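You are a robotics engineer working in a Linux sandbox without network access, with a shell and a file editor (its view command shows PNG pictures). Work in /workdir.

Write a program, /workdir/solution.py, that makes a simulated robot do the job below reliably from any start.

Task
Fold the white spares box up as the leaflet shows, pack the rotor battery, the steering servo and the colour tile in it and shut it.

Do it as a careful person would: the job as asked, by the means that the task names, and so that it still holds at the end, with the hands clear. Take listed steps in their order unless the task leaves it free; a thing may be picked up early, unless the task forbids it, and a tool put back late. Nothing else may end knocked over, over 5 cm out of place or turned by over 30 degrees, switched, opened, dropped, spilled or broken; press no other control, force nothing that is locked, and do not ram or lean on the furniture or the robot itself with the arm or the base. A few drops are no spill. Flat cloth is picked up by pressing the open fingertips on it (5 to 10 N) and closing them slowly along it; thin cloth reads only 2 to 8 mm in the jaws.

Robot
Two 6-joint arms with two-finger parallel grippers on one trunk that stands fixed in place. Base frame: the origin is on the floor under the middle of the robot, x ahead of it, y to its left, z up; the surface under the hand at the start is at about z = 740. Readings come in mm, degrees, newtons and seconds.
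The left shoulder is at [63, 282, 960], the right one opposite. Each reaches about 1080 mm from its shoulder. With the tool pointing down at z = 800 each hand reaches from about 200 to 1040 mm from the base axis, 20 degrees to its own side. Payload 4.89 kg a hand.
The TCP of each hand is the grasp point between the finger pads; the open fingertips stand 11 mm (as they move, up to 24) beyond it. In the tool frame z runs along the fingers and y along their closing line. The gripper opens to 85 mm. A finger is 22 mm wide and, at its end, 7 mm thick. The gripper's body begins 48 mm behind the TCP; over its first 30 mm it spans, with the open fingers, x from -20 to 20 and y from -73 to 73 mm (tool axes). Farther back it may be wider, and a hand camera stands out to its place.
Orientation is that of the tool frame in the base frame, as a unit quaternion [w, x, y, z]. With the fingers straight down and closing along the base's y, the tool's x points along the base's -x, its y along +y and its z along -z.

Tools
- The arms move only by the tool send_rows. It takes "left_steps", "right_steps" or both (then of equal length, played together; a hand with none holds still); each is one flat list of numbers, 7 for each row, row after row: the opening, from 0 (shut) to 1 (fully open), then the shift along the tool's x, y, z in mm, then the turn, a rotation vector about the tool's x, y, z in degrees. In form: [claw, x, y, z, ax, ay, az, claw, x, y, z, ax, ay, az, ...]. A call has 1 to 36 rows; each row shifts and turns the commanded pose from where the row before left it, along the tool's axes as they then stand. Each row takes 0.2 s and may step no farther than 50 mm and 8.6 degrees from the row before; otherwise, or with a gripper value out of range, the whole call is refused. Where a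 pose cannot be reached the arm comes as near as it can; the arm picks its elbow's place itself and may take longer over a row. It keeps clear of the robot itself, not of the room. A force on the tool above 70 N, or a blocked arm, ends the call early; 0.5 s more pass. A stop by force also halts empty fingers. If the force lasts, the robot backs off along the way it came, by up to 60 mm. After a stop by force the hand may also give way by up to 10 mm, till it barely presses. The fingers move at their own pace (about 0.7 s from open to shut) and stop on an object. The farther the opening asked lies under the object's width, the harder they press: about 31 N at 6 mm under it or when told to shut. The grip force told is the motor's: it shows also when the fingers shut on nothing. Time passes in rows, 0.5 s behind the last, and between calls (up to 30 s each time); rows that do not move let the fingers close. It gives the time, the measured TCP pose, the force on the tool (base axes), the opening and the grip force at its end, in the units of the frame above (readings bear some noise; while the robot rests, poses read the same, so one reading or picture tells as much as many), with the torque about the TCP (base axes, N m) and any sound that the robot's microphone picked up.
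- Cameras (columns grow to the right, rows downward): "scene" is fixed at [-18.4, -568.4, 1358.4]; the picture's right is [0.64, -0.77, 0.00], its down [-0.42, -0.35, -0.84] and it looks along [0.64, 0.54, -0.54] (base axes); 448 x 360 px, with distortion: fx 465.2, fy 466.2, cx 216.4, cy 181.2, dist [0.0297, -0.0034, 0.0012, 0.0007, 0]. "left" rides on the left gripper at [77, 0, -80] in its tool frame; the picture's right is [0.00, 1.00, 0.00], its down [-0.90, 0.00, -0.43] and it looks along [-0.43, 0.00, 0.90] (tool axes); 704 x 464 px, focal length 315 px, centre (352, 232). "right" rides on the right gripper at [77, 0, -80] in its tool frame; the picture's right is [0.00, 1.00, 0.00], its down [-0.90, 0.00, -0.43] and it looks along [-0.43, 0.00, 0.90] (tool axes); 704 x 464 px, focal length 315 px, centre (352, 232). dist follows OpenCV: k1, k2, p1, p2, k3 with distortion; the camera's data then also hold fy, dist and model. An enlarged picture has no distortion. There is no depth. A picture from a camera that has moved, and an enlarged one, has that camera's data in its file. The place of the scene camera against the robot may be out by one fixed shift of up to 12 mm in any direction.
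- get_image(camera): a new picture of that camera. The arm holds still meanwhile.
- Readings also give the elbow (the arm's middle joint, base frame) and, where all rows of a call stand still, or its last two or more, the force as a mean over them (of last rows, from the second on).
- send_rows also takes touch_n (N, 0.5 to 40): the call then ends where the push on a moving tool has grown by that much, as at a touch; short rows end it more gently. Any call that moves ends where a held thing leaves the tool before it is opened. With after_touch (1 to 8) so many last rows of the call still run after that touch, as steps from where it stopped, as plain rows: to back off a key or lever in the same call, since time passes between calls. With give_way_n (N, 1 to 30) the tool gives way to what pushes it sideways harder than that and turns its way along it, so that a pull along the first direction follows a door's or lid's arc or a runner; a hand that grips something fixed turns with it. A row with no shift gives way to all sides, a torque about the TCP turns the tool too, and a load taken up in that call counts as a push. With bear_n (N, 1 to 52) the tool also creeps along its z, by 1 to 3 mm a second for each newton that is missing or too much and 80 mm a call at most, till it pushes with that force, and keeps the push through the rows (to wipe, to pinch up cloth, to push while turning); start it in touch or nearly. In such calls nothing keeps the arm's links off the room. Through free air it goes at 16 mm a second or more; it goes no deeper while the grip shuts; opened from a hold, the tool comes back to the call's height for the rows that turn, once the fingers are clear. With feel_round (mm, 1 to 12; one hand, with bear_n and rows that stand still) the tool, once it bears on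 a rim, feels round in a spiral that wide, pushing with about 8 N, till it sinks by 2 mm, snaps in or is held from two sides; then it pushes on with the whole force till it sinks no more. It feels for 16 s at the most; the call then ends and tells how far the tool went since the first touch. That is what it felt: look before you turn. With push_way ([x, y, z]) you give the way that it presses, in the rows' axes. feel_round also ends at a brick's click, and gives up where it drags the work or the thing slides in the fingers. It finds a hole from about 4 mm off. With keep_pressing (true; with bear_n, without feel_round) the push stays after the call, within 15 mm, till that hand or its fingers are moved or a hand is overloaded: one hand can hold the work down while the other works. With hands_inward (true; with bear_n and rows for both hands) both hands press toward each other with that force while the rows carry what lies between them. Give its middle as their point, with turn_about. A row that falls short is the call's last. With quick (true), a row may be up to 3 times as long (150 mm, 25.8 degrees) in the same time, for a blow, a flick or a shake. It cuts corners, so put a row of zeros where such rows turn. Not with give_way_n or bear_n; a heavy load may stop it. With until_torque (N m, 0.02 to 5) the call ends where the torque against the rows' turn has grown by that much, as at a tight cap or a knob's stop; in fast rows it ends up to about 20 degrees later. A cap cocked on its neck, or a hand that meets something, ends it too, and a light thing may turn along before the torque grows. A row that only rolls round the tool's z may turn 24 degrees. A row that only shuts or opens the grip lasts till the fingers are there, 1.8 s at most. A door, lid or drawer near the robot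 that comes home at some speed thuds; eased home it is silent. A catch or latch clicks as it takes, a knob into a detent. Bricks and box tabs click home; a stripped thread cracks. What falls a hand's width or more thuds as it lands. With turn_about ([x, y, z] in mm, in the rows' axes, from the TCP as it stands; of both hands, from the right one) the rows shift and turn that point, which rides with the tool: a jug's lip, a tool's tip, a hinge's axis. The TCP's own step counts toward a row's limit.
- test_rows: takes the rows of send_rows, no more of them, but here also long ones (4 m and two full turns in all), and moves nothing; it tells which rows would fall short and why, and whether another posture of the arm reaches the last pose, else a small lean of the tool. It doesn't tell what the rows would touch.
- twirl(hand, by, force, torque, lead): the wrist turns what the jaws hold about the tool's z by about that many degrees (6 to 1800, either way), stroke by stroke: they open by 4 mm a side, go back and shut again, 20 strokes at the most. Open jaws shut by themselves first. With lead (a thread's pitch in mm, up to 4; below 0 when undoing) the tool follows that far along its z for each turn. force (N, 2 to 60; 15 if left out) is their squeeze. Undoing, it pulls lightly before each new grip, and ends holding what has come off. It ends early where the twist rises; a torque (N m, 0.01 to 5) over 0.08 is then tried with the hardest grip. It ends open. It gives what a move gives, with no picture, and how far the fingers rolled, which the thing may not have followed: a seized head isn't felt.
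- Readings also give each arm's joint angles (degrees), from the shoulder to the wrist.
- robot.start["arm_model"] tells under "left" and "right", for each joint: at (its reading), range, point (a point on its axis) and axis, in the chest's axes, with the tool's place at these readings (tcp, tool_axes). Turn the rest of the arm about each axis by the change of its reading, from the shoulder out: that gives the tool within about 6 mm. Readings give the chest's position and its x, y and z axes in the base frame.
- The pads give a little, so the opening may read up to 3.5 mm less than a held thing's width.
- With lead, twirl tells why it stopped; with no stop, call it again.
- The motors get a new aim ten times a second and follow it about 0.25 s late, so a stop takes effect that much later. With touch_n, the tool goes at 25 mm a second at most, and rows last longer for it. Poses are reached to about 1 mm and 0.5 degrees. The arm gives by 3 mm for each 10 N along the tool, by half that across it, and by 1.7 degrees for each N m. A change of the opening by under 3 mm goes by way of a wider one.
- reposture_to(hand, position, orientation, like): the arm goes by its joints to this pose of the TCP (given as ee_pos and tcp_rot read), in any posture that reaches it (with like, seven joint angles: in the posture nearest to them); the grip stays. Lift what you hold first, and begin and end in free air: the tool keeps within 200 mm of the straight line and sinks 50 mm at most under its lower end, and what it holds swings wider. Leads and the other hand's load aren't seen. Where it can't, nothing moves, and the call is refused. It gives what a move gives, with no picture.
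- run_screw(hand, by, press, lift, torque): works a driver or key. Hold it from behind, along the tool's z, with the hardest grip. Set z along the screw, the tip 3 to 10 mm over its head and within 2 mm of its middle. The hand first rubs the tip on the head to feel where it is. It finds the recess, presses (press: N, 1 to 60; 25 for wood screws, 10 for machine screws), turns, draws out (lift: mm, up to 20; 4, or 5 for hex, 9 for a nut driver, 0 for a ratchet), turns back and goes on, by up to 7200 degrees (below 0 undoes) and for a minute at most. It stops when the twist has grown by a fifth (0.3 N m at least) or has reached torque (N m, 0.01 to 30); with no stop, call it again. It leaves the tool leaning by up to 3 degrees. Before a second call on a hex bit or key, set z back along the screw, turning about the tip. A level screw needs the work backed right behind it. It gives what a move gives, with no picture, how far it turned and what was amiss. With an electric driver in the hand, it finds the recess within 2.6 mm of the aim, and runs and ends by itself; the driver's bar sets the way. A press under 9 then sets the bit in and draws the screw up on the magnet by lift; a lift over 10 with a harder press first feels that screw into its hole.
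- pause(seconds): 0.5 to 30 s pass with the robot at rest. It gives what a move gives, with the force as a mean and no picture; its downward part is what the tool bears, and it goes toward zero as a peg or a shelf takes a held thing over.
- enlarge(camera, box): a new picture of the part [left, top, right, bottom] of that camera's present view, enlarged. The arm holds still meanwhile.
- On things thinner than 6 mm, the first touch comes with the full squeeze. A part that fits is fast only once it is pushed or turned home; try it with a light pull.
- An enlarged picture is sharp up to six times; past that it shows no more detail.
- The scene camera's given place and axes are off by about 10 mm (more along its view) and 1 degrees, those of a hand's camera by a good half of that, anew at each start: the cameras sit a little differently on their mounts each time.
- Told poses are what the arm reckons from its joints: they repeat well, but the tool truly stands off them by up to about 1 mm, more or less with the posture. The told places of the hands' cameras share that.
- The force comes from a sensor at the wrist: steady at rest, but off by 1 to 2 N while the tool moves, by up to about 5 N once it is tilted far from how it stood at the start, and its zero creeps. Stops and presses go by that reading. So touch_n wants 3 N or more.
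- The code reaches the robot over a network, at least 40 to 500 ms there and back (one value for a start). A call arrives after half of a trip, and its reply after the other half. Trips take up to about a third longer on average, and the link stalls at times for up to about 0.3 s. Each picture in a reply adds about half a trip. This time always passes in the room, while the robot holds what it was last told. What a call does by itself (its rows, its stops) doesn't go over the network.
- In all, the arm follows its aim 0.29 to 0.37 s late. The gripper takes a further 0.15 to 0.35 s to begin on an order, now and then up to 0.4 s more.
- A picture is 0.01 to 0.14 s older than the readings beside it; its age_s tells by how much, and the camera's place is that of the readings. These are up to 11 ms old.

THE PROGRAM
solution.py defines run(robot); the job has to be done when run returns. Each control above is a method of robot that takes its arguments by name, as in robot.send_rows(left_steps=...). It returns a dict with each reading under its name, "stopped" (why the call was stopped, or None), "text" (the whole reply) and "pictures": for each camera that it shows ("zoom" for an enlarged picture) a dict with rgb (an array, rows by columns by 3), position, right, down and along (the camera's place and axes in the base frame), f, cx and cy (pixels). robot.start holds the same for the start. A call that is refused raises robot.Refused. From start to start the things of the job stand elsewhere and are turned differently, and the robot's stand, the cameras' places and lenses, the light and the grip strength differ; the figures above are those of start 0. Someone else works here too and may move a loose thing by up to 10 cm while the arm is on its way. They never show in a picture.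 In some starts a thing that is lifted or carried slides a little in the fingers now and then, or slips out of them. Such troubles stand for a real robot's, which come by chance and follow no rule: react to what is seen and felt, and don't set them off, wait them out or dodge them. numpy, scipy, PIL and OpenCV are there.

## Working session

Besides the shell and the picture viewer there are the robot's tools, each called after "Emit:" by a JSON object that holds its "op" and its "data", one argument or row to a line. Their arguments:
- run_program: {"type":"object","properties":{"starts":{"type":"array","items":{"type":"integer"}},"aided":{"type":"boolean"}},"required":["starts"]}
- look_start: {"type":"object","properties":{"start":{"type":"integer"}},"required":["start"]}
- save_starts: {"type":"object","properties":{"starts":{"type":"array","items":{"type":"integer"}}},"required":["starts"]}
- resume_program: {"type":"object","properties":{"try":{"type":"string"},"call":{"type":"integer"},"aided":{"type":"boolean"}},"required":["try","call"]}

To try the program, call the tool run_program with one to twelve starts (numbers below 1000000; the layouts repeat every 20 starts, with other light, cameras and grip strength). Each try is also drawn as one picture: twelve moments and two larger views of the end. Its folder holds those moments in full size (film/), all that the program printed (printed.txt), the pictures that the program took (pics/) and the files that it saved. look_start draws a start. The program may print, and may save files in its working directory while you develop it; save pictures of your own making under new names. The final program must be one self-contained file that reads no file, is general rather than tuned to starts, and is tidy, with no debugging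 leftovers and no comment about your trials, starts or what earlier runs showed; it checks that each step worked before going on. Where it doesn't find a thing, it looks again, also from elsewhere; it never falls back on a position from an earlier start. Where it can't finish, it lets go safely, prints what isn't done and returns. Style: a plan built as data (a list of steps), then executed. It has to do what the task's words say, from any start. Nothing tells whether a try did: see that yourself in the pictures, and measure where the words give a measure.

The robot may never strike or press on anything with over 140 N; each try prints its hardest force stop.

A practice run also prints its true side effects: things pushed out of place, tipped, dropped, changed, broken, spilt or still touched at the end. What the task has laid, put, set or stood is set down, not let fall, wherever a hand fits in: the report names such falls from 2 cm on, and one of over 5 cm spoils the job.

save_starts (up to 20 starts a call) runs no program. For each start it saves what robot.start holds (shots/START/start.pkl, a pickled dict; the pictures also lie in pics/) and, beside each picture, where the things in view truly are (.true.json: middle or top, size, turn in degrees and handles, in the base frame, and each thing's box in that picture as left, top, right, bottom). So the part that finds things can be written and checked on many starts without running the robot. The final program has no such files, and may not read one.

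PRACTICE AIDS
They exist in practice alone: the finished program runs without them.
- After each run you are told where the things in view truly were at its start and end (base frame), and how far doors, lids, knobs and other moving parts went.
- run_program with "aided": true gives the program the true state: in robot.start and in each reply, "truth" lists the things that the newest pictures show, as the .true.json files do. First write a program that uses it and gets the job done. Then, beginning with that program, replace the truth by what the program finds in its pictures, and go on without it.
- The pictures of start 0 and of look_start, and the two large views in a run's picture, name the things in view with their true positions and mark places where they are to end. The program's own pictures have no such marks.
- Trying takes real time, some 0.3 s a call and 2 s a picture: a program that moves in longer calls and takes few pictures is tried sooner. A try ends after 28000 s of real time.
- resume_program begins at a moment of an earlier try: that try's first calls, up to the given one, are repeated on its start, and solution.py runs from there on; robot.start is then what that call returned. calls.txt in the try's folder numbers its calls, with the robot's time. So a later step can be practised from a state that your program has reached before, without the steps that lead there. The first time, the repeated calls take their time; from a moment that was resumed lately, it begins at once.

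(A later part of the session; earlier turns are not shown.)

```bash
cd /workdir; cat src/a_base.py src/c_arms.py
```

```text
"""Fold a mailer box from its flat blank, pack three spares in it and shut it.

Box frame: the origin lies on the table under the middle of the box's floor,
v points to the front wall, u along the front wall away from the robot, z up.
Lengths are in mm, angles in degrees and forces in newtons.
"""
import math
from collections import namedtuple

import cv2
import numpy as np
from scipy.optimize import least_squares
from scipy.spatial.transform import Rotation

HANDS = ('left', 'right')
U, V, Z = np.eye(3)
TABLE_Z = 740.0


class Trouble(Exception):
    """A step did not come out as it should."""


def require(condition, complaint):
    if not condition:
        raise Trouble(complaint)


def sind(a):
    return np.sin(np.radians(a))


def cosd(a):
    return np.cos(np.radians(a))


def turn(axis, degrees):
    return Rotation.from_rotvec(np.asarray(axis, float) * np.radians(degrees)).as_matrix()


def wrap(angle, period=360):
    return (angle + period / 2) % period - period / 2


def point(u, v, z=0.0):
    return np.array([u, v, z], float)


def at_height(p, z):
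    return point(p[0], p[1], z)


class Frame:
    """A place and a heading on the table."""

    def __init__(self, x, y, yaw):
        self.x, self.y, self.yaw = float(x), float(y), float(yaw)
        self.origin = point(x, y, TABLE_Z)
        self.axes = turn(Z, yaw)

    def world(self, points):
        return self.origin + np.asarray(points, float) @ self.axes.T

    def local(self, points):
        return (np.asarray(points, float) - self.origin) @ self.axes

    def moved(self, du, dv, dyaw=0.0):
        x, y, _ = self.world((du, dv, 0))
        return Frame(x, y, self.yaw + dyaw)

    def toward(self, other, share):
        return Frame(*(np.array([self.x, self.y, self.yaw]) * (1 - share)
                       + np.array([other.x, other.y, other.yaw]) * share))

    def gap(self, other):
        """About how far the two frames put the same thing apart."""
        return math.hypot(self.x - other.x, self.y - other.y) + 2 * abs(self.yaw - other.yaw)


BASE = Frame(0, 0, 0)


# ---------------------------------------------------------------- the box

CARD = 3.0
WALL_HEIGHT = 50.0
SPRUNG_LID = 8.0


class Panel(namedtuple('Panel', 'hinge out up length cut')):
    """A panel that lies along out when flat and along up when folded square.

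    cut gives the ends of a cut edge of it, each as (from the hinge, along the hinge).
    """

    def along(self, angle):
        return cosd(angle) * self.out + sind(angle) * self.up

    def outside(self, angle):
        return self.along(angle - 90)

    def face(self, angle, radius):
        return self.hinge + radius * self.along(angle) + CARD / 2 * self.outside(angle)

    def cut_edge(self, angle):
        radius, aside = np.linspace(*self.cut, 40).T
        return self.hinge + np.outer(radius, self.along(angle)) + np.outer(aside, np.abs(np.cross(self.out, self.up)))


FAR, NEAR, FRONT, BACK = 1, -1, 1, -1
SIDES = {s: Panel(point(96.5 * s, -25, 1.5), s * U, Z, 45.5, ((46, -40), (46, 20))) for s in (FAR, NEAR)}
EARS = {(s, e): Panel(point(96.5 * s, 68.4 * e, 24), e * V, -s * U, 54, ((12, 21.7), (34, 21.7)))
        for s in (FAR, NEAR) for e in (FRONT, BACK)}
WINGS = {s: Panel(point(92 * s, -203, 1.5), s * U, Z, 39, ((38.6, -22), (38.6, 30))) for s in (FAR, NEAR)}
FLAP = Panel(point(0, -251.7, 1.5), -V, Z, 38.5, ((37.8, -65), (37.8, 65)))
FRONT_WALL = Panel(point(0, 71.5, 1.5), V, Z, 47.1, None)
BACK_WALL = Panel(point(0, -71.5, 1.5), -V, Z, 47.1, None)


def lid_panel(wall, lid):
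    """The lid's frame with the back wall and the lid at these angles: hinge, length axis, inner normal."""
    hinge = BACK_WALL.hinge + BACK_WALL.length * BACK_WALL.along(wall)
    return hinge, BACK_WALL.along(wall + lid), BACK_WALL.along(wall + lid + 90)


def raised_wing(side, wall, lid):
    """A wing with the lid off the table; its hinge point is 92 mm along the lid."""
    hinge, along, inward = lid_panel(wall, lid)
    return Panel(hinge + 92 * along + 92 * side * U, side * U, inward, 39, None)


# Edges of the half with u > 0 that show against the table, from front to back: (height, start, end).
EDGES = {
    'flat front': [(3, (0, 169.9), (32, 169.9)), (3, (38, 172.8), (67, 172.8)), (3, (73, 169.8), (88, 169.8)),
                   (3, (90.3, 167.5), (92.7, 131.5))],
    'flat sides': [(3, (101, 127.7), (129, 127.7)), (3, (131.7, 125.6), (139.5, 109.6)),
                   (3, (140.5, 104), (140.5, 73)), (3, (142.5, 65), (142.5, -65)),
                   (3, (140.7, -72), (140.7, -100)), (3, (140.1, -103.6), (132.1, -120.1)),
                   (3, (130, -122.4), (114, -122.4))],
    'flat wings': [(3, (130.6, -171), (130.6, -227)), (3, (128.9, -230), (95.9, -242.7))],
    'flat flap': [(3, (86.1, -253.7), (76, -287.6)), (3, (73, -289.5), (0, -289.5))],
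    'front rim': [(50, (0, 71.7), (90, 71.7))],
    'side rims': [(47.5, (97, 60), (97, -60))],
}
BLANK = ('flat front', 'flat sides', 'flat wings', 'flat flap')
HALF_OUTLINE = [(0, 172), (90, 172), (95, 128), (131, 128), (141, 107), (142, -102), (131, -122), (95, -123),
                (118, -142), (131, -167), (131, -229), (92, -245), (86, -251), (75, -290), (0, -290)]
OUTLINE = np.array([point(u, v) for u, v in HALF_OUTLINE] + [point(-u, v) for u, v in HALF_OUTLINE[-2:0:-1]])


def edge_points(names, spacing=5.0):
    """Points along the named edges of both halves, with their outward normals."""
    points, normals = [], []
    for z, a, b in (edge for name in names for edge in EDGES[name]):
        a, b = point(*a, z), point(*b, z)
        length = np.linalg.norm(b - a)
        count = max(2, round(length / spacing))
        for mirror in ((1, 1, 1), (-1, 1, 1)):
            points += [(a + (b - a) * (k + 0.5) / count) * mirror for k in range(count)]
            normals += [np.cross(Z, b - a) / length * mirror] * count
    return np.array(points), np.array(normals)


# ---------------------------------------------------------------- moving

Pose = namedtuple('Pose', 'place axes claw')
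JAW = 85.0
BLADE = 11.0
CAMERA = point(77, 0, -80)
SHOULDERS = {'left': (63, 282), 'right': (63, -282)}


def pointing(yaw=0.0, lean=0.0, toward=V):
    """The tool's axes with the fingers down, turned by yaw, and the hand leaning toward a direction.

    At yaw 0 the jaws close along v and the camera is on the robot's side; at -90 it is toward the front.
    """
    return turn(np.cross(Z, toward), lean) @ turn(Z, yaw) @ np.diag([-1.0, 1.0, -1.0])


def tip_length(claw):
    """How far the fingertips stand beyond the TCP at this opening."""
    return math.sqrt(57.5 ** 2 - (claw * JAW / 2 - 5.6) ** 2) - 33.2


def within_reach(hand, place):
    """Whether the hand can work over this place on the table without stretching the arm out."""
    return math.dist(SHOULDERS[hand], place[:2]) < 740


def angle_between(a, b):
    return math.degrees(Rotation.from_matrix(a.T @ b).magnitude())


class Arms:
    """Turns poses in the base frame into rows, and keeps track of what the hands were last told."""

    def __init__(self, robot):
        self.robot = robot
        self.readings = dict(robot.start)
        self.aim = {hand: self.measured(hand) for hand in HANDS}

    def call(self, control, **arguments):
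        try:
            reply = getattr(self.robot, control)(**arguments)
        except self.robot.Refused as refusal:
            raise Trouble(f'{control} was refused: {refusal}') from refusal
        self.readings.update(reply)
        return reply

    def opening(self, hand):
        return self.readings[hand + '_opening']

    def measured(self, hand):
        w, x, y, z = self.readings[hand + '_tcp_rot']
        return Pose(np.array(self.readings[hand + '_ee_pos'], float), Rotation.from_quat([x, y, z, w]).as_matrix(),
                    float(np.clip(self.opening(hand) / JAW, 0, 1)))

    def take_measured(self, hand):
        self.aim[hand] = self.measured(hand)._replace(claw=self.aim[hand].claw)

    def settle(self, hand):
        """In free air, believes the readings where they differ from what the hand was told."""
        aim, measured = self.aim[hand], self.measured(hand)
        if np.linalg.norm(aim.place - measured.place) > 1.5 or angle_between(aim.axes, measured.axes) > 0.8:
            self.take_measured(hand)

    def divide(self, legs, mm, degrees):
        """The pose of each moving hand after every row of the legs."""
        now = {hand: self.aim[hand] for hand in HANDS if any(hand in leg for leg in legs)}
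        poses = []
        for leg in legs:
            goal = {**now, **leg}
            count = max(1, *(math.ceil(max(np.linalg.norm(goal[h].place - now[h].place) / mm,
                                           angle_between(now[h].axes, goal[h].axes) / degrees) - 1e-6) for h in now))
            for share in np.arange(1, count + 1) / count:
                poses.append({h: Pose(now[h].place + share * (goal[h].place - now[h].place),
                                      now[h].axes @ Rotation.from_rotvec(
                                          share * Rotation.from_matrix(now[h].axes.T @ goal[h].axes).as_rotvec()).as_matrix(),
                                      goal[h].claw) for h in now})
            now = goal
        return poses

    def move(self, legs, mm=30.0, degrees=7.0, may_stop=False, **options):
        """Runs through the legs, each a dict of hand to pose; tells why it stopped early, where it may."""
        poses = self.divide(legs, mm, degrees)
        for first in range(0, len(poses), 36):
            steps, aim = {hand + '_steps': [] for hand in poses[0]}, dict(self.aim)
            for row in poses[first:first + 36]:
                for hand, pose in row.items():
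                    back = aim[hand].axes.T
                    steps[hand + '_steps'] += [float(pose.claw), *(back @ (pose.place - aim[hand].place)).tolist(),
                                               *np.degrees(Rotation.from_matrix(back @ pose.axes).as_rotvec()).tolist()]
                    aim[hand] = pose
            reply = self.call('send_rows', **steps, **options)
            self.aim = aim
            short = 'short' in reply['text']
            if reply['stopped'] or short:
                for hand in HANDS:
                    self.take_measured(hand)
                require(not short, 'a pose was out of reach')
                require(may_stop or 'touch_n' in options, f'the move was stopped: {reply["stopped"]}')
                return reply['stopped']
        return None

    def bear(self, hand, force):
        """Presses straight down with this force and keeps pressing while the other hand works."""
        aim = self.aim[hand]
        self.call('send_rows', **{hand + '_steps': [aim.claw, 0, 0, 0, 0, 0, 0] * 4}, bear_n=force,
                  keep_pressing=True, push_way=(aim.axes.T @ -Z).tolist())
        self.take_measured(hand)
```

```bash
cd /workdir; cat src/b_vision.py
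```

```text
# ---------------------------------------------------------------- seeing

def blueness(rgb):
    return (rgb[..., 2] - rgb[..., 0]) / (rgb[..., 2] + rgb[..., 0] + 10)


def grid(us, vs, z):
    return np.stack(np.broadcast_arrays(us[None, :], vs[:, None], float(z)), -1)


def disc(radius):
    return cv2.getStructuringElement(cv2.MORPH_ELLIPSE, (2 * radius + 1, 2 * radius + 1))


class View:
    """A picture with its camera; mount is the correction to the told camera pose (shift, turn)."""

    def __init__(self, picture, mount=None):
        self.picture = picture
        self.rgb = np.asarray(picture['rgb'], np.float32)
        self.mount = np.zeros(6) if mount is None else mount
        sample = self.rgb[::3, ::3]
        hue = blueness(sample)
        table = (hue > 0.12) & (hue < 0.42)
        self.table_hue, self.table_red = (np.median(hue[table]), np.median(sample[table][:, 0])) if table.any() else (0.2, 60)
        card = self.is_card(sample)
        self.card_hue = np.median(hue[card]) if card.any() else self.table_hue - 0.25

    def is_table(self, rgb):
        return np.abs(blueness(rgb) - self.table_hue) < 0.09

    def is_card(self, rgb):
        return (np.abs(blueness(rgb) - self.table_hue + 0.28) < 0.15) & (rgb[..., 0] > 1.3 * self.table_red)

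    def camera(self):
        told = np.array([self.picture[k] for k in ('right', 'down', 'along')], float).T
        axes = told @ Rotation.from_rotvec(np.radians(self.mount[3:])).as_matrix()
        return np.array(self.picture['position'], float) + told @ self.mount[:3], axes

    def project(self, points):
        place, axes = self.camera()
        q = (points - place) @ axes
        depth = np.maximum(q[..., 2], 1e-3)
        x, y = q[..., 0] / depth, q[..., 1] / depth
        pic = self.picture
        if pic.get('dist') is not None:
            k1, k2, p1, p2, k3 = pic['dist']
            r2 = np.minimum(x * x + y * y, 2.0)
            k = 1 + r2 * (k1 + r2 * (k2 + r2 * k3))
            x, y = (x * k + 2 * p1 * x * y + p2 * (r2 + 2 * x * x),
                    y * k + 2 * p2 * x * y + p1 * (r2 + 2 * y * y))
        return np.stack([pic['cx'] + pic['f'] * x - 0.5, pic['cy'] + (pic.get('fy') or pic['f']) * y - 0.5], -1)

    def unproject(self, pixels, heights):
        """Where the rays of a hand camera's pixels are at these heights over the table."""
        place, axes = self.camera()
        pic = self.picture
        rays = np.c_[(pixels + 0.5 - (pic['cx'], pic['cy'])) / pic['f'], np.ones(len(pixels))] @ axes.T
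        return place + rays * ((TABLE_Z + heights - place[2]) / rays[:, 2])[:, None]

    def colours(self, points):
        """The colours at a grid of world points; NaN outside the picture."""
        pixels = np.clip(self.project(points), -9, 9999).astype(np.float32)
        return cv2.remap(self.rgb, pixels[..., 0], pixels[..., 1], cv2.INTER_LINEAR,
                         borderMode=cv2.BORDER_CONSTANT, borderValue=(math.nan,) * 3)


def match_box(view, guess, names, shift, swing, cell=3.0, aside=7.0):
    """Searches round the guess for the pose with card inside and table outside the named edges."""
    points, normals = edge_points(names, 9.0)
    n, middle = int(shift / cell), int((shift + 330) / cell)
    axis = np.arange(-middle, middle + 1) * cell
    layers = {}
    for z in set(points[:, 2]):
        rgb = view.colours(guess.world(grid(axis, axis, z)))
        layers[z] = view.is_card(rgb), view.is_table(rgb)
    best = (-1.0, guess)
    for yaw in sorted(np.arange(-swing, swing + 1, 2.0), key=abs):
        inner, outer = (np.rint((points + sign * aside * normals) @ turn(Z, yaw).T / cell).astype(int) + middle - n
                        for sign in (-1, 1))
        score = np.zeros((2 * n + 1, 2 * n + 1), np.float32)
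        for z, (i, j, _), (k, m, _) in zip(points[:, 2], inner, outer):
            card, table = layers[z]
            score += card[j:j + 2 * n + 1, i:i + 2 * n + 1] & table[m:m + 2 * n + 1, k:k + 2 * n + 1]
        score = cv2.GaussianBlur(score, (0, 0), 1.2) / len(points)
        row, column = np.unravel_index(score.argmax(), score.shape)
        if score[row, column] > best[0]:
            best = (score[row, column], guess.moved((column - n) * cell, (row - n) * cell, yaw))
    return best


def find_edges(view, frame, points, normals, reach):
    """Seeks the step from card to table near each point; gives the pixels and the points that have one."""
    step, half = 0.25, 10
    along = np.arange(-reach - 2 * half * step, reach + 2 * half * step + 1e-6, step)
    rgb = view.colours(frame.world(points[:, None] + along[None, :, None] * normals[:, None]))
    seen = np.isfinite(rgb).all((1, 2))
    rgb = np.nan_to_num(rgb)
    fall = -np.gradient(cv2.GaussianBlur(rgb[..., 0], (19, 1), 3), axis=1)
    smooth = cv2.blur(rgb, (half + 1, 1))
    inner, outer = np.roll(smooth, half + 3, 1), np.roll(smooth, -half - 3, 1)
    fits = (blueness(outer) - blueness(inner) > 0.12) & (inner[..., 0] > 1.3 * outer[..., 0] + 5)
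    score = (fall * fits)[:, 2 * half:-2 * half]
    best = score.argmax(1) + 2 * half
    a, b, c = (fall[np.arange(len(points)), best + k] for k in (-1, 0, 1))
    found = seen & (score.max(1) > 0) & (b >= a) & (b >= c)
    shift = along[best] + step * (a - c) / (2 * np.minimum(a - 2 * b + c, -1e-6))
    return view.project(frame.world(points + shift[:, None] * normals))[found], points[found], normals[found]


def edge_errors(view, frame, pixels, points, normals):
    """How far the found edges lie outside the modelled ones."""
    return ((frame.local(view.unproject(pixels, points[:, 2])) - points) * normals).sum(1)


def fit_box(views, guess, names, mounts=()):
    """Fits the box's pose, and the given camera mounts in place, to the edges in the views.

    Gives None unless every view bears the result out both along and across the box.
    """
    points, normals = edge_points(names)

    def unpack(x):
        for k, mount in enumerate(mounts):
            mount[:] = x[3 + 6 * k:9 + 6 * k]
        return guess.moved(*x[:3])

    def errors(x):
        frame = unpack(x)
        return np.concatenate([edge_errors(view, frame, *edges) for view, edges in zip(views, found)] + [x * doubt])

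    doubt = np.r_[0.02, 0.02, 0.05, [0.1, 0.1, 0.1, 1, 1, 1] * len(mounts)]
    x = np.concatenate([np.zeros(3), *mounts])
    for reach in (16, 8, 4, 2.5) if mounts else (9, 4, 2.5):
        found = [find_edges(view, unpack(x), points, normals, reach) for view in views]
        x = least_squares(errors, x, loss='soft_l1' if reach > 5 else 'cauchy', f_scale=reach / 5).x
    frame = unpack(x)
    tolerance = 4.5 if mounts else 2.0
    for view in views:
        edges = find_edges(view, frame, points, normals, tolerance + 1)
        agreeing = np.abs(edges[2][np.abs(edge_errors(view, frame, *edges)) < tolerance])
        if min((agreeing[:, 0] > 0.8).sum(), (agreeing[:, 1] > 0.8).sum()) < 8:
            return None
    return frame


def edge_angle(view, frame, edge_at, angles):
    """The angle at which edge_at(angle) lies on the brown line of a cut edge, or None if at none."""
    rgb = view.colours(frame.world(np.array([edge_at(a) for a in angles])))
    brown = np.clip(view.card_hue - np.nan_to_num(blueness(rgb), nan=1.0), 0, 0.2).mean(1)
    best = brown.argmax()
    return float(angles[best]) if brown[best] > 0.03 + np.median(brown) else None


def outline_angle(view, frame, edge_at, angles):
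    """The first angle at which edge_at(angle) no longer lies over the bare table: the panel stands at least so high."""
    bare = view.is_table(view.colours(frame.world(np.array([edge_at(a) for a in angles])))).mean(1)
    return float(angles[np.argmax(bare < 0.5)])


def table_shows(view, frame, us, vs, z=0.0):
    """Whether the bare table is seen through this patch of the box frame."""
    return view.is_table(view.colours(frame.world(grid(np.linspace(*us, 20), np.linspace(*vs, 20), z)))).mean() > 0.7


def deep_blue(view, rgb):
    return blueness(rgb) > view.table_hue + 0.16


def orange(view, rgb):
    return (blueness(rgb) < view.card_hue - 0.3) & (np.abs(rgb[..., 1] / (rgb[..., 0] + 1) - 0.5) < 0.2)


def green(view, rgb):
    return rgb[..., 1] > 1.2 * np.maximum(rgb[..., 0], rgb[..., 2]) + 3


def coloured(view, rgb):
    """The tile's bright fields; a large blue patch is the battery."""
    _, labels, boxes, _ = cv2.connectedComponentsWithStats(deep_blue(view, rgb).astype(np.uint8))
    small = boxes[:, 2:4].max(1) < 24
    return green(view, rgb) | small[labels] | (blueness(rgb) < view.card_hue - 0.3)


def black(view, rgb):
    return (rgb.max(-1) < 0.9 * view.table_red) & (blueness(rgb) < view.table_hue - 0.1)


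def grey(view, rgb):
    return (blueness(rgb) < view.table_hue - 0.1) & (rgb[..., 0] > 0.9 * view.table_red)


# A mark is a patch by which a spare is known: its colour, a colour that must show in it, its height,
# whether it covers the spare's sides too, its size and the widest gaps in it.
# The second mark is for a spare that has tipped over.
Mark = namedtuple('Mark', 'colour telltale height solid size gaps', defaults=(4,))
Spare = namedtuple('Spare', 'name length width marks spot yaw')
BATTERY = Spare('rotor battery', 75, 35, (Mark(deep_blue, deep_blue, 19, True, (74, 34)),
                                          Mark(deep_blue, deep_blue, 34, True, (74, 20))), (0, -6), -90)
SERVO = Spare('steering servo', 54, 42, (Mark(orange, orange, 20, False, (35, 21)),
                                         Mark(black, black, 19, True, (44, 38))), (-53, -8), 0)
TILE = Spare('colour tile', 50, 50, (Mark(coloured, green, 18, False, (42, 42), 10),
                                     Mark(grey, grey, 17, True, (50, 50))), (53, -8), 0)
SPARES = (BATTERY, SERVO, TILE)


def find_mark(view, mark, around, span, bottom=0.0):
    """The place and long axis of the patch that fits the mark best within span of a place, or None."""
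    xs, ys = (np.arange(c - span, c + span + 1.0) for c in (around.x, around.y))
    top = bottom + mark.height
    rgb = view.colours(BASE.world(grid(xs, ys, top)))
    mask = cv2.medianBlur(mark.colour(view, rgb).astype(np.uint8), 3)
    _, labels, boxes, _ = cv2.connectedComponentsWithStats(cv2.dilate(mask, disc(mark.gaps // 2)))
    camera = BASE.local(view.camera()[0]) - (xs[0], ys[0], 0)
    best = (7.0, None)
    for label, (left, upper, width, height, area) in enumerate(boxes):
        window = np.s_[upper:upper + height, left:left + width]
        if label == 0 or area < 400 or max(width, height) > 130:
            continue
        patch = (labels[window] == label) & (mask[window] > 0)
        if (patch & mark.telltale(view, rgb[window])).sum() < 40:
            continue
        hull = (cv2.convexHull(cv2.findNonZero(patch.astype(np.uint8)))[:, 0] + (left, upper)).astype(np.float32)
        if mark.solid:
            foot = camera[:2] + (hull - camera[:2]) * (camera[2] - bottom - 2) / (camera[2] - top)
            area, hull = cv2.intersectConvexConvex(hull, foot.astype(np.float32))
            if area < 300:
                continue
        (x, y), (a, b), yaw = cv2.minAreaRect(hull)
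        misfit = max(abs(max(a, b) + 1 - mark.size[0]), abs(min(a, b) + 1 - mark.size[1]))
        if misfit < best[0]:
            best = (misfit, Frame(xs[0] + x, ys[0] + y, wrap(yaw + 90 * (b > a), 180)))
    return best[1]


class TableMap:
    """Where the table lies bare, and how far each place is from its rim and from what stands on it."""
    CELL = 3.0
    XS, YS = np.arange(100, 1100, CELL), np.arange(-750, 750, CELL)

    def __init__(self, views, box, spares):
        cells = BASE.world(grid(self.XS, self.YS, 0))
        bare = np.any([view.is_table(view.colours(cells)) for view in views], 0).astype(np.uint8)
        bare = cv2.morphologyEx(bare, cv2.MORPH_OPEN, np.ones((3, 3), np.uint8))
        loose = cv2.fillPoly(np.zeros_like(bare), [self.index(box.world(OUTLINE))], 1)
        for spare in spares:
            cv2.circle(loose, tuple(self.index(spare.origin).tolist()), int(42 / self.CELL), 1, -1)
        loose = cv2.dilate(loose, np.ones((5, 5), np.uint8))
        labels = cv2.connectedComponents(bare | loose)[1]
        bare &= labels == labels[tuple(self.index(box.origin)[::-1])]
        top = cv2.fillConvexPoly(np.zeros_like(bare), cv2.convexHull(cv2.findNonZero(bare)), 1)
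        self.inside = self.distance(top) - self.distance(1 - top)
        taken = ((self.inside > 20) & (bare == 0) & (loose == 0)).astype(np.uint8)
        self.clear = self.distance(1 - cv2.morphologyEx(taken, cv2.MORPH_OPEN, np.ones((5, 5), np.uint8)))

    def distance(self, mask):
        return cv2.distanceTransform(mask, cv2.DIST_L2, 5) * self.CELL

    def index(self, points):
        cells = np.rint((np.asarray(points)[..., :2] - (self.XS[0], self.YS[0])) / self.CELL)
        return np.clip(cells, 0, (len(self.XS) - 1, len(self.YS) - 1)).astype(np.int32)

    def read(self, layer, points):
        cells = self.index(points)
        return layer[cells[..., 1], cells[..., 0]]
```

```bash
cd /workdir; cat src/d_job.py
```

```text
# ---------------------------------------------------------------- working

Hold = namedtuple('Hold', 'hand spot axes worker lookout')
FLOOR_BY_LEFT = Hold('left', point(0, 30), pointing(-90, 22, V), 'right', point(-90, -130, 300))
FLOOR_BY_RIGHT = Hold('right', point(0, -25), pointing(90, 22, -V), 'left', point(-90, 140, 300))
LID_BY_LEFT = Hold('left', point(0, -148), pointing(-90, 22, V), 'right', point(-90, -270, 300))
TRAY_BY_LEFT = Hold('left', point(0, 10), pointing(-90, 25, V), 'right', point(-90, -140, 340))

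OVER_TRAY = point(-90, 60, 330)
PARKED = {'left': point(-40, 330, 270), 'right': point(-40, -400, 270)}
SURVEY = {'left': [(point(-100, -20, 330), 0), (point(0, -130, 330), 90), (point(0, 150, 330), -90), (point(-90, 240, 350), 0)],
          'right': [(point(-100, -70, 330), 0), (point(0, 40, 330), -90), (point(0, -270, 330), 90), (point(-90, -320, 350), 0)]}
SEARCH = [point(x, y, 380) for y in (150, -150, 400, -400) for x in (400, 600)]
# Where the closed fingers go down to the table beside the blank.
LANES = np.array([point(*p) for p in ((0, 186), (158, -25), (-158, -25), (147, -203), (-147, -203), (0, -306))])
LANE_ROOM = 22.0
GRIP_HEIGHT = 6.0


def spare_gap(spare, place, points):
    """How near the nearest of the world points comes to the spare's footprint."""
    beyond = np.abs(place.local(points)[..., :2]) - (spare.length / 2 + 3, spare.width / 2 + 3)
    return np.linalg.norm(np.maximum(beyond, 0), axis=-1).min()


def dense_outline():
    ends = np.roll(OUTLINE, -1, 0)
    return np.concatenate([np.linspace(a, b, int(np.linalg.norm(b - a) / 12) + 1, endpoint=False)
                           for a, b in zip(OUTLINE, ends)])


class Job:
    """What is known of the things on the table, and the moves that the steps are made of."""

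    def __init__(self, robot):
        self.arms = Arms(robot)
        self.box = Frame(500, 40, 0)
        self.edges = set(BLANK)
        self.mounts = {hand: np.zeros(6) for hand in HANDS}
        self.level = {hand: 0.0 for hand in HANDS}
        self.table = None
        self.places = {}
        self.headroom = 110.0
        self.holding = None
        self.carried = None

    # Fingertip moves in the box frame.

    def pose(self, tip, axes, claw=0.0):
        axes = self.box.axes @ axes
        return Pose(self.box.world(tip) - axes[:, 2] * tip_length(claw), axes, claw)

    def tip(self, hand):
        pose = self.arms.measured(hand)
        return self.box.local(pose.place + pose.axes[:, 2] * tip_length(pose.claw))

    def force(self, hand):
        return np.array(self.arms.readings[hand + '_force']) @ self.box.axes

    def trace(self, hand, tips, axes, claw=0.0, **options):
        return self.arms.move([{hand: self.pose(tip, axes, claw)} for tip in tips], **options)

    def shift(self, hand, by, **options):
        aim = self.arms.aim[hand]
        return self.arms.move([{hand: aim._replace(place=aim.place + self.box.axes @ by)}], **options)

    def grip(self, hand, claw):
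        self.arms.move([{hand: self.arms.aim[hand]._replace(claw=claw)}], may_stop=True)

    def wait(self, seconds):
        self.arms.call('pause', seconds=seconds)

    def rise(self, hand):
        if self.holding and self.holding.hand == hand:
            self.holding = None
        for _ in range(3):
            missing = self.headroom - self.tip(hand)[2]
            if missing < 15 or not self.shift(hand, Z * missing, may_stop=True):
                return self.arms.settle(hand)
        raise Trouble('the hand is caught')

    def fly(self, hand, goal):
        """Brings the hand to a pose over the top of everything."""
        self.rise(hand)
        now = self.arms.aim[hand]
        above = goal._replace(place=at_height(goal.place, max(goal.place[2], TABLE_Z + self.headroom + 24)))
        legs = [above, goal] if above.place[2] > goal.place[2] else [goal]
        yaws = [math.degrees(math.atan2(-pose.axes[1, 0], -pose.axes[0, 0])) for pose in (now, goal)]
        if abs(yaws[0] - yaws[1]) > 150:
            legs.insert(0, Pose((now.place + above.place) / 2, pointing(np.mean(yaws)), goal.claw))
        self.arms.move([{hand: leg} for leg in legs], mm=40, degrees=8.4)

    def travel(self, hand, tip, axes, claw=0.0):
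        self.fly(hand, self.pose(tip, axes, claw))

    def park(self, hand):
        self.travel(hand, PARKED[hand], pointing(), 1.0)

    def touch_down(self, hand, expected, slack=5.0):
        """Lowers the hand till it touches at about the expected height; gives that height, or None if it met nothing."""
        approach = expected + slack - self.tip(hand)[2]
        if approach < -1:
            require(not self.shift(hand, Z * approach, mm=5, touch_n=6), 'something is in the way of the hand')
        if self.shift(hand, Z * (expected - 4.5 - self.tip(hand)[2]), mm=1.5, touch_n=3):
            return self.tip(hand)[2]
        return None

    # Looking.

    def snap(self, hand):
        return View(self.arms.call('get_image', camera=hand)['pictures'][hand], self.mounts[hand])

    def look(self, hand, camera, yaw=0.0):
        axes = self.box.axes @ pointing(yaw)
        self.fly(hand, Pose(self.box.world(camera) - axes @ CAMERA, axes, 1.0))
        return self.snap(hand)

    def spot_box(self, view):
        """Notes the box's pose if the view shows it; gives how far that is from where it was thought to be."""
        near, _ = match_box(view, self.box, self.edges, 6, 2)
        wide, elsewhere = match_box(view, self.box, self.edges, 135, 40)
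        found = fit_box([view], elsewhere if wide > 1.4 * near else self.box, self.edges)
        if not found:
            return None
        moved, self.box = found.gap(self.box), found
        return moved

    def relocate(self, hand, camera):
        """Measures the box's pose anew, wherever it has got to; gives the view."""
        for aside in (0 * U, 40 * Z + 30 * U, 80 * Z - 20 * U, 100 * Z):
            view = self.look(hand, camera + aside)
            moved = self.spot_box(view)
            if moved is not None and moved < 25:
                return view
        raise Trouble('the box was not to be seen')

    def spot_spare(self, spare, view, around=None, span=450, bottom=0.0):
        """Notes and gives the spare's place if the view shows it."""
        for mark in spare.marks:
            place = find_mark(view, mark, around or self.box, span, bottom)
            if place and (mark is spare.marks[0] or self.clear_of_others(spare, place)):
                self.places[spare] = place
                return place
        return None

    def clear_of_others(self, spare, place):
        off_leaflet = self.table is None or self.table.read(self.table.clear, place.origin) > 10
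        on_table = self.table is None or self.table.read(self.table.inside, place.origin) > 0
        return off_leaflet and on_table and all(spare_gap(other, there, place.origin) > 5
                                                for other, there in self.places.items() if other != spare)

    def hand_for(self, place):
        return 'left' if self.box.local(place.origin)[1] > -90 else 'right'

    def make_way(self, hand):
        """Moves the other hand aside, unless it is holding the box."""
        other = HANDS[hand == 'left']
        if not self.holding and np.linalg.norm(self.tip(other) - PARKED[other]) > 60:
            self.park(other)

    def keep_off(self, hand, camera):
        """Moves this hand to its own side if the other is to look from a place near it."""
        side = 1 if hand == 'left' else -1
        if side * (self.tip(hand)[1] - camera[1]) < 230:
            self.travel(hand, point(0, camera[1] + 240 * side, 200), pointing(), 0.6)

    def find_spare(self, spare):
        """Looks at the spare from straight above, searching the table if it has gone; gives its place."""
        lookouts = [BASE.world(camera) for camera in SEARCH]
        known = self.places.get(spare)
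        for _ in range(len(lookouts) + 4):
            require(known or lookouts, f'the {spare.name} was not to be seen')
            over = known or Frame(*lookouts[0][:2], 0)
            hand = self.hand_for(over)
            self.make_way(hand)
            camera = at_height(self.box.local(over.origin), self.headroom + 120) if known else self.box.local(lookouts.pop(0))
            view = self.look(hand, camera - 15 * U)
            place = self.spot_spare(spare, view, over, 300)
            if place and known and np.linalg.norm(place.origin - known.origin) < 35:
                return place
            known = place
        raise Trouble(f'the {spare.name} does not lie still')

    # Holding the card down.

    def pin(self, hold):
        self.travel(hold.hand, at_height(hold.spot, 62), hold.axes, 0.6)
        require(self.touch_down(hold.hand, CARD + 4, 6) is not None, 'the holding hand met no card')
        self.arms.bear(hold.hand, 34)
        self.holding = hold

    def hold(self, hold, lane=None):
        """Pins the card with one hand and has the other look at it; clears a lane for that hand's fingers."""
        if self.holding is not hold:
            if self.holding:
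                self.rise(self.holding.hand)
            self.keep_off(hold.hand, hold.lookout)
            self.relocate(hold.worker, hold.lookout)
            self.pin(hold)
        view = self.look(hold.worker, hold.lookout)
        self.spot_box(view)
        require(np.linalg.norm((self.tip(hold.hand) - hold.spot)[:2]) < 14, 'the box has moved from under the hand')
        if lane is not None:
            for spare in SPARES:
                self.spot_spare(spare, view)
                if spare_gap(spare, self.places[spare], self.box.world(lane)) < LANE_ROOM:
                    self.rise(hold.hand)
                    self.set_aside(spare, [self.box])
                    return self.hold(hold, lane)
        return view

    # Folding with the closed fingers as a blade.

    def feel_edge(self, hand, panel, axes, push):
        """Pushes on the panel's edge at table level; gives the panel as felt and the blade's distance from its hinge.

        The distance is None where the edge gives way because it is off the table already.
        """
        foot = at_height(panel.hinge, 0)
        start = foot + panel.out * (panel.length + BLADE + 5)
        self.travel(hand, start + 28 * Z, axes)
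        level = self.touch_down(hand, self.level[hand])
        if level is None:
            level = self.level[hand] + 1.0
            self.trace(hand, [start + level * Z], axes)
        else:
            require(level < 2.2, 'the fingers came down on something beside the card')
            self.level[hand] = level
        radius = panel.length - 2.5
        for _ in range(7):
            self.trace(hand, [foot + panel.out * (radius + BLADE) + (level - 0.4) * Z], axes, mm=2.5)
            force = self.force(hand) @ panel.out
            if force > push - 2:
                offset = (self.tip(hand) - foot) @ panel.out - BLADE - panel.length + 0.06 * force
                return panel._replace(hinge=panel.hinge + offset * panel.out + level * Z), radius - offset
            radius -= np.clip((push - force) / 4.5, 0.5, 2.5)
        return panel._replace(hinge=panel.hinge + level * Z), None

    def prise_up(self, hand, panel, axes):
        """Lifts a flat panel's edge by friction, so that it stays a little off the table; gives the panel as felt."""
        panel, radius = self.feel_edge(hand, panel, axes, 16)
        if radius is not None:
            self.trace(hand, [panel.hinge + radius * panel.along(a) + (BLADE + 1.5 * sind(a)) * panel.out - 1.9 * Z
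                              for a in np.linspace(0, 38 if panel.length > 40 else 43, 15)[1:]], axes)
        return panel

    def swing_over(self, hand, panel, axes, angle, seconds):
        """Gets under a raised panel, swings it to the angle and keeps it there to set the crease."""
        level = panel.hinge[2] - 1.5
        outside = at_height(panel.hinge, level) + panel.out * (panel.length + BLADE + 5)
        self.trace(hand, [self.tip(hand) + 16 * panel.out, outside + 5 * Z, outside + 0.5 * Z], axes, mm=8)

        def blade(a, radius):
            return panel.face(a, radius) + BLADE * panel.out

        rising = [blade(a, panel.length - np.interp(a, [45, 75], [2, 0])) - np.interp(a, [6, 50, 90], [5, 6, 9]) * Z
                  for a in np.linspace(6, 90, 15)]
        rising = [at_height(p, max(p[2], level + 0.5)) for p in rising]
        radius = panel.length - 9
        over = [blade(a, radius) for a in np.linspace(90, angle, int((angle - 90) / 7) + 2)[1:]]
        self.trace(hand, rising + over, axes)
        self.wait(seconds)
        away = blade(70, radius) + 5 * panel.out
        self.trace(hand, over[::-1] + [blade(85, radius), away, at_height(away, self.headroom)], axes)

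    def panel_angle(self, view, panel, low=-60, high=130):
        return edge_angle(view, self.box, panel.cut_edge, np.arange(low, high + 0.5))

    # Handling the spares.

    def grasp_yaw(self, spare, place):
        """The hand's yaw, in the box frame, that leaves most room for fingers, links and camera."""
        period = 90 if spare.length == spare.width else 180

        def cost(yaw):
            hand = Frame(place.x, place.y, self.box.yaw + yaw)
            body = hand.world([point(-95, 0), point(55, 0), point(0, 73), point(0, -73)])
            fingers = hand.world([point(a, b * (spare.width / 2 + 22)) for a in (-11, 0, 11) for b in (-1, 1)])
            room = min([20] + [spare_gap(other, there, fingers) for other, there in self.places.items() if other != spare])
            return abs(yaw) / 90 - min(self.table.read(self.table.clear, body).min(), 25) / 5 - room / 5

        yaws = wrap(place.yaw - self.box.yaw, period) + period * np.arange(-2, 3)
        return min(yaws[np.abs(yaws) < 140], key=cost)

    def pick_up(self, spare):
        place = self.find_spare(spare)
        hand, axes = self.hand_for(place), pointing(self.grasp_yaw(spare, place))
        spot = self.box.local(place.origin)
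        packed = self.in_box(place)
        grasp = self.pose(at_height(spot, GRIP_HEIGHT + CARD * packed), axes, spare.width / JAW)
        grasp = grasp._replace(claw=(spare.width + (18 if packed else 28)) / JAW)
        self.fly(hand, grasp._replace(place=grasp.place + 55 * Z))
        again = self.spot_spare(spare, self.snap(hand), place, 250)
        require(again is None or np.linalg.norm(again.origin - place.origin) < 12, f'the {spare.name} has been moved')
        require(not self.arms.move([{hand: grasp}], mm=5, touch_n=6), f'the fingers did not get round the {spare.name}')
        self.grip(hand, 0.0)
        if self.arms.opening(hand) < 12:
            self.grip(hand, grasp.claw)
            raise Trouble(f'the fingers missed the {spare.name}')
        self.carried = (hand, spare)

    def in_box(self, place):
        u, v, _ = self.box.local(place.origin)
        return abs(u) < 96 and abs(v) < 70

    def carry(self, route, yaw):
        """Takes the held spare along the route, its underside at each point in turn, turning to the yaw on the way."""
        hand, spare = self.carried
        width = self.arms.opening(hand)
        start = self.arms.aim[hand]
        now = wrap(math.degrees(math.atan2(-start.axes[1, 0], -start.axes[0, 0])) - self.box.yaw)
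        yaws = [now, (now + yaw) / 2] + [yaw] * len(route)
        route = [at_height(self.tip(hand), route[0][2]), (at_height(self.tip(hand), route[0][2]) + route[0]) / 2, *route]
        legs = [{hand: self.pose(p + GRIP_HEIGHT * Z, pointing(y), width / JAW)._replace(claw=0.0)} for p, y in zip(route, yaws)]
        stopped = self.arms.move(legs, mm=25, may_stop=True)
        self.check_carried()
        require(not stopped, f'the move with the {spare.name} was stopped: {stopped}')

    def check_carried(self):
        hand, spare = self.carried
        if self.arms.opening(hand) < 12:
            self.carried = None
            self.places[spare] = Frame(*self.arms.measured(hand).place[:2], 0)
            raise Trouble(f'the {spare.name} slipped out of the fingers')

    def set_down(self, floor):
        """Lowers the held spare till it rests, and lets go."""
        hand, spare = self.carried
        try:
            height = self.touch_down(hand, floor + GRIP_HEIGHT - 2, 14)
        finally:
            self.check_carried()
        require(height is not None, f'the {spare.name} met nothing to rest on')
        self.grip(hand, min(1.0, (self.arms.opening(hand) + 11) / JAW))
        self.carried = None
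        self.places[spare] = Frame(*self.arms.measured(hand).place[:2], self.places[spare].yaw)
        self.rise(hand)

    def set_aside(self, spare, boxes):
        """Moves a spare to the nearest free place that is well clear of the blank in each of these poses."""
        if not self.carried:
            self.pick_up(spare)
        here = self.places[spare]
        spots = BASE.world(grid(np.arange(280, 850, 10.0), np.arange(-550, 550, 10.0), 0)).reshape(-1, 3)
        room = [self.table.read(self.table.inside, spots) - 60, self.table.read(self.table.clear, spots) - 105]
        room += [np.linalg.norm(np.maximum(np.abs(box.local(spots)[:, :2] - (0, -59)) - (142, 231), 0), axis=1) - 80
                 for box in boxes]
        room += [np.linalg.norm(spots - there.origin, axis=1) - 110 for other, there in self.places.items() if other != spare]
        cost = np.linalg.norm(spots - here.origin, axis=1) + 10 * np.maximum(-np.array(room), 0).sum(0)
        self.carry([at_height(self.box.local(spots[cost.argmin()]), 30)], wrap(here.yaw - self.box.yaw, 180))
        self.set_down(0.0)
        self.find_spare(spare)

    def recover(self):
        """Gets both hands off the work after a step went wrong; a held spare stays in the hand."""
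        for hand in sorted(HANDS, key=lambda h: bool(self.holding) and self.holding.hand == h):
            self.rise(hand)

    def withdraw(self):
        """Puts down what is held and takes both hands away."""
        self.recover()
        if self.carried:
            self.set_aside(self.carried[1], [self.box])
        for hand in HANDS:
            self.park(hand)
```

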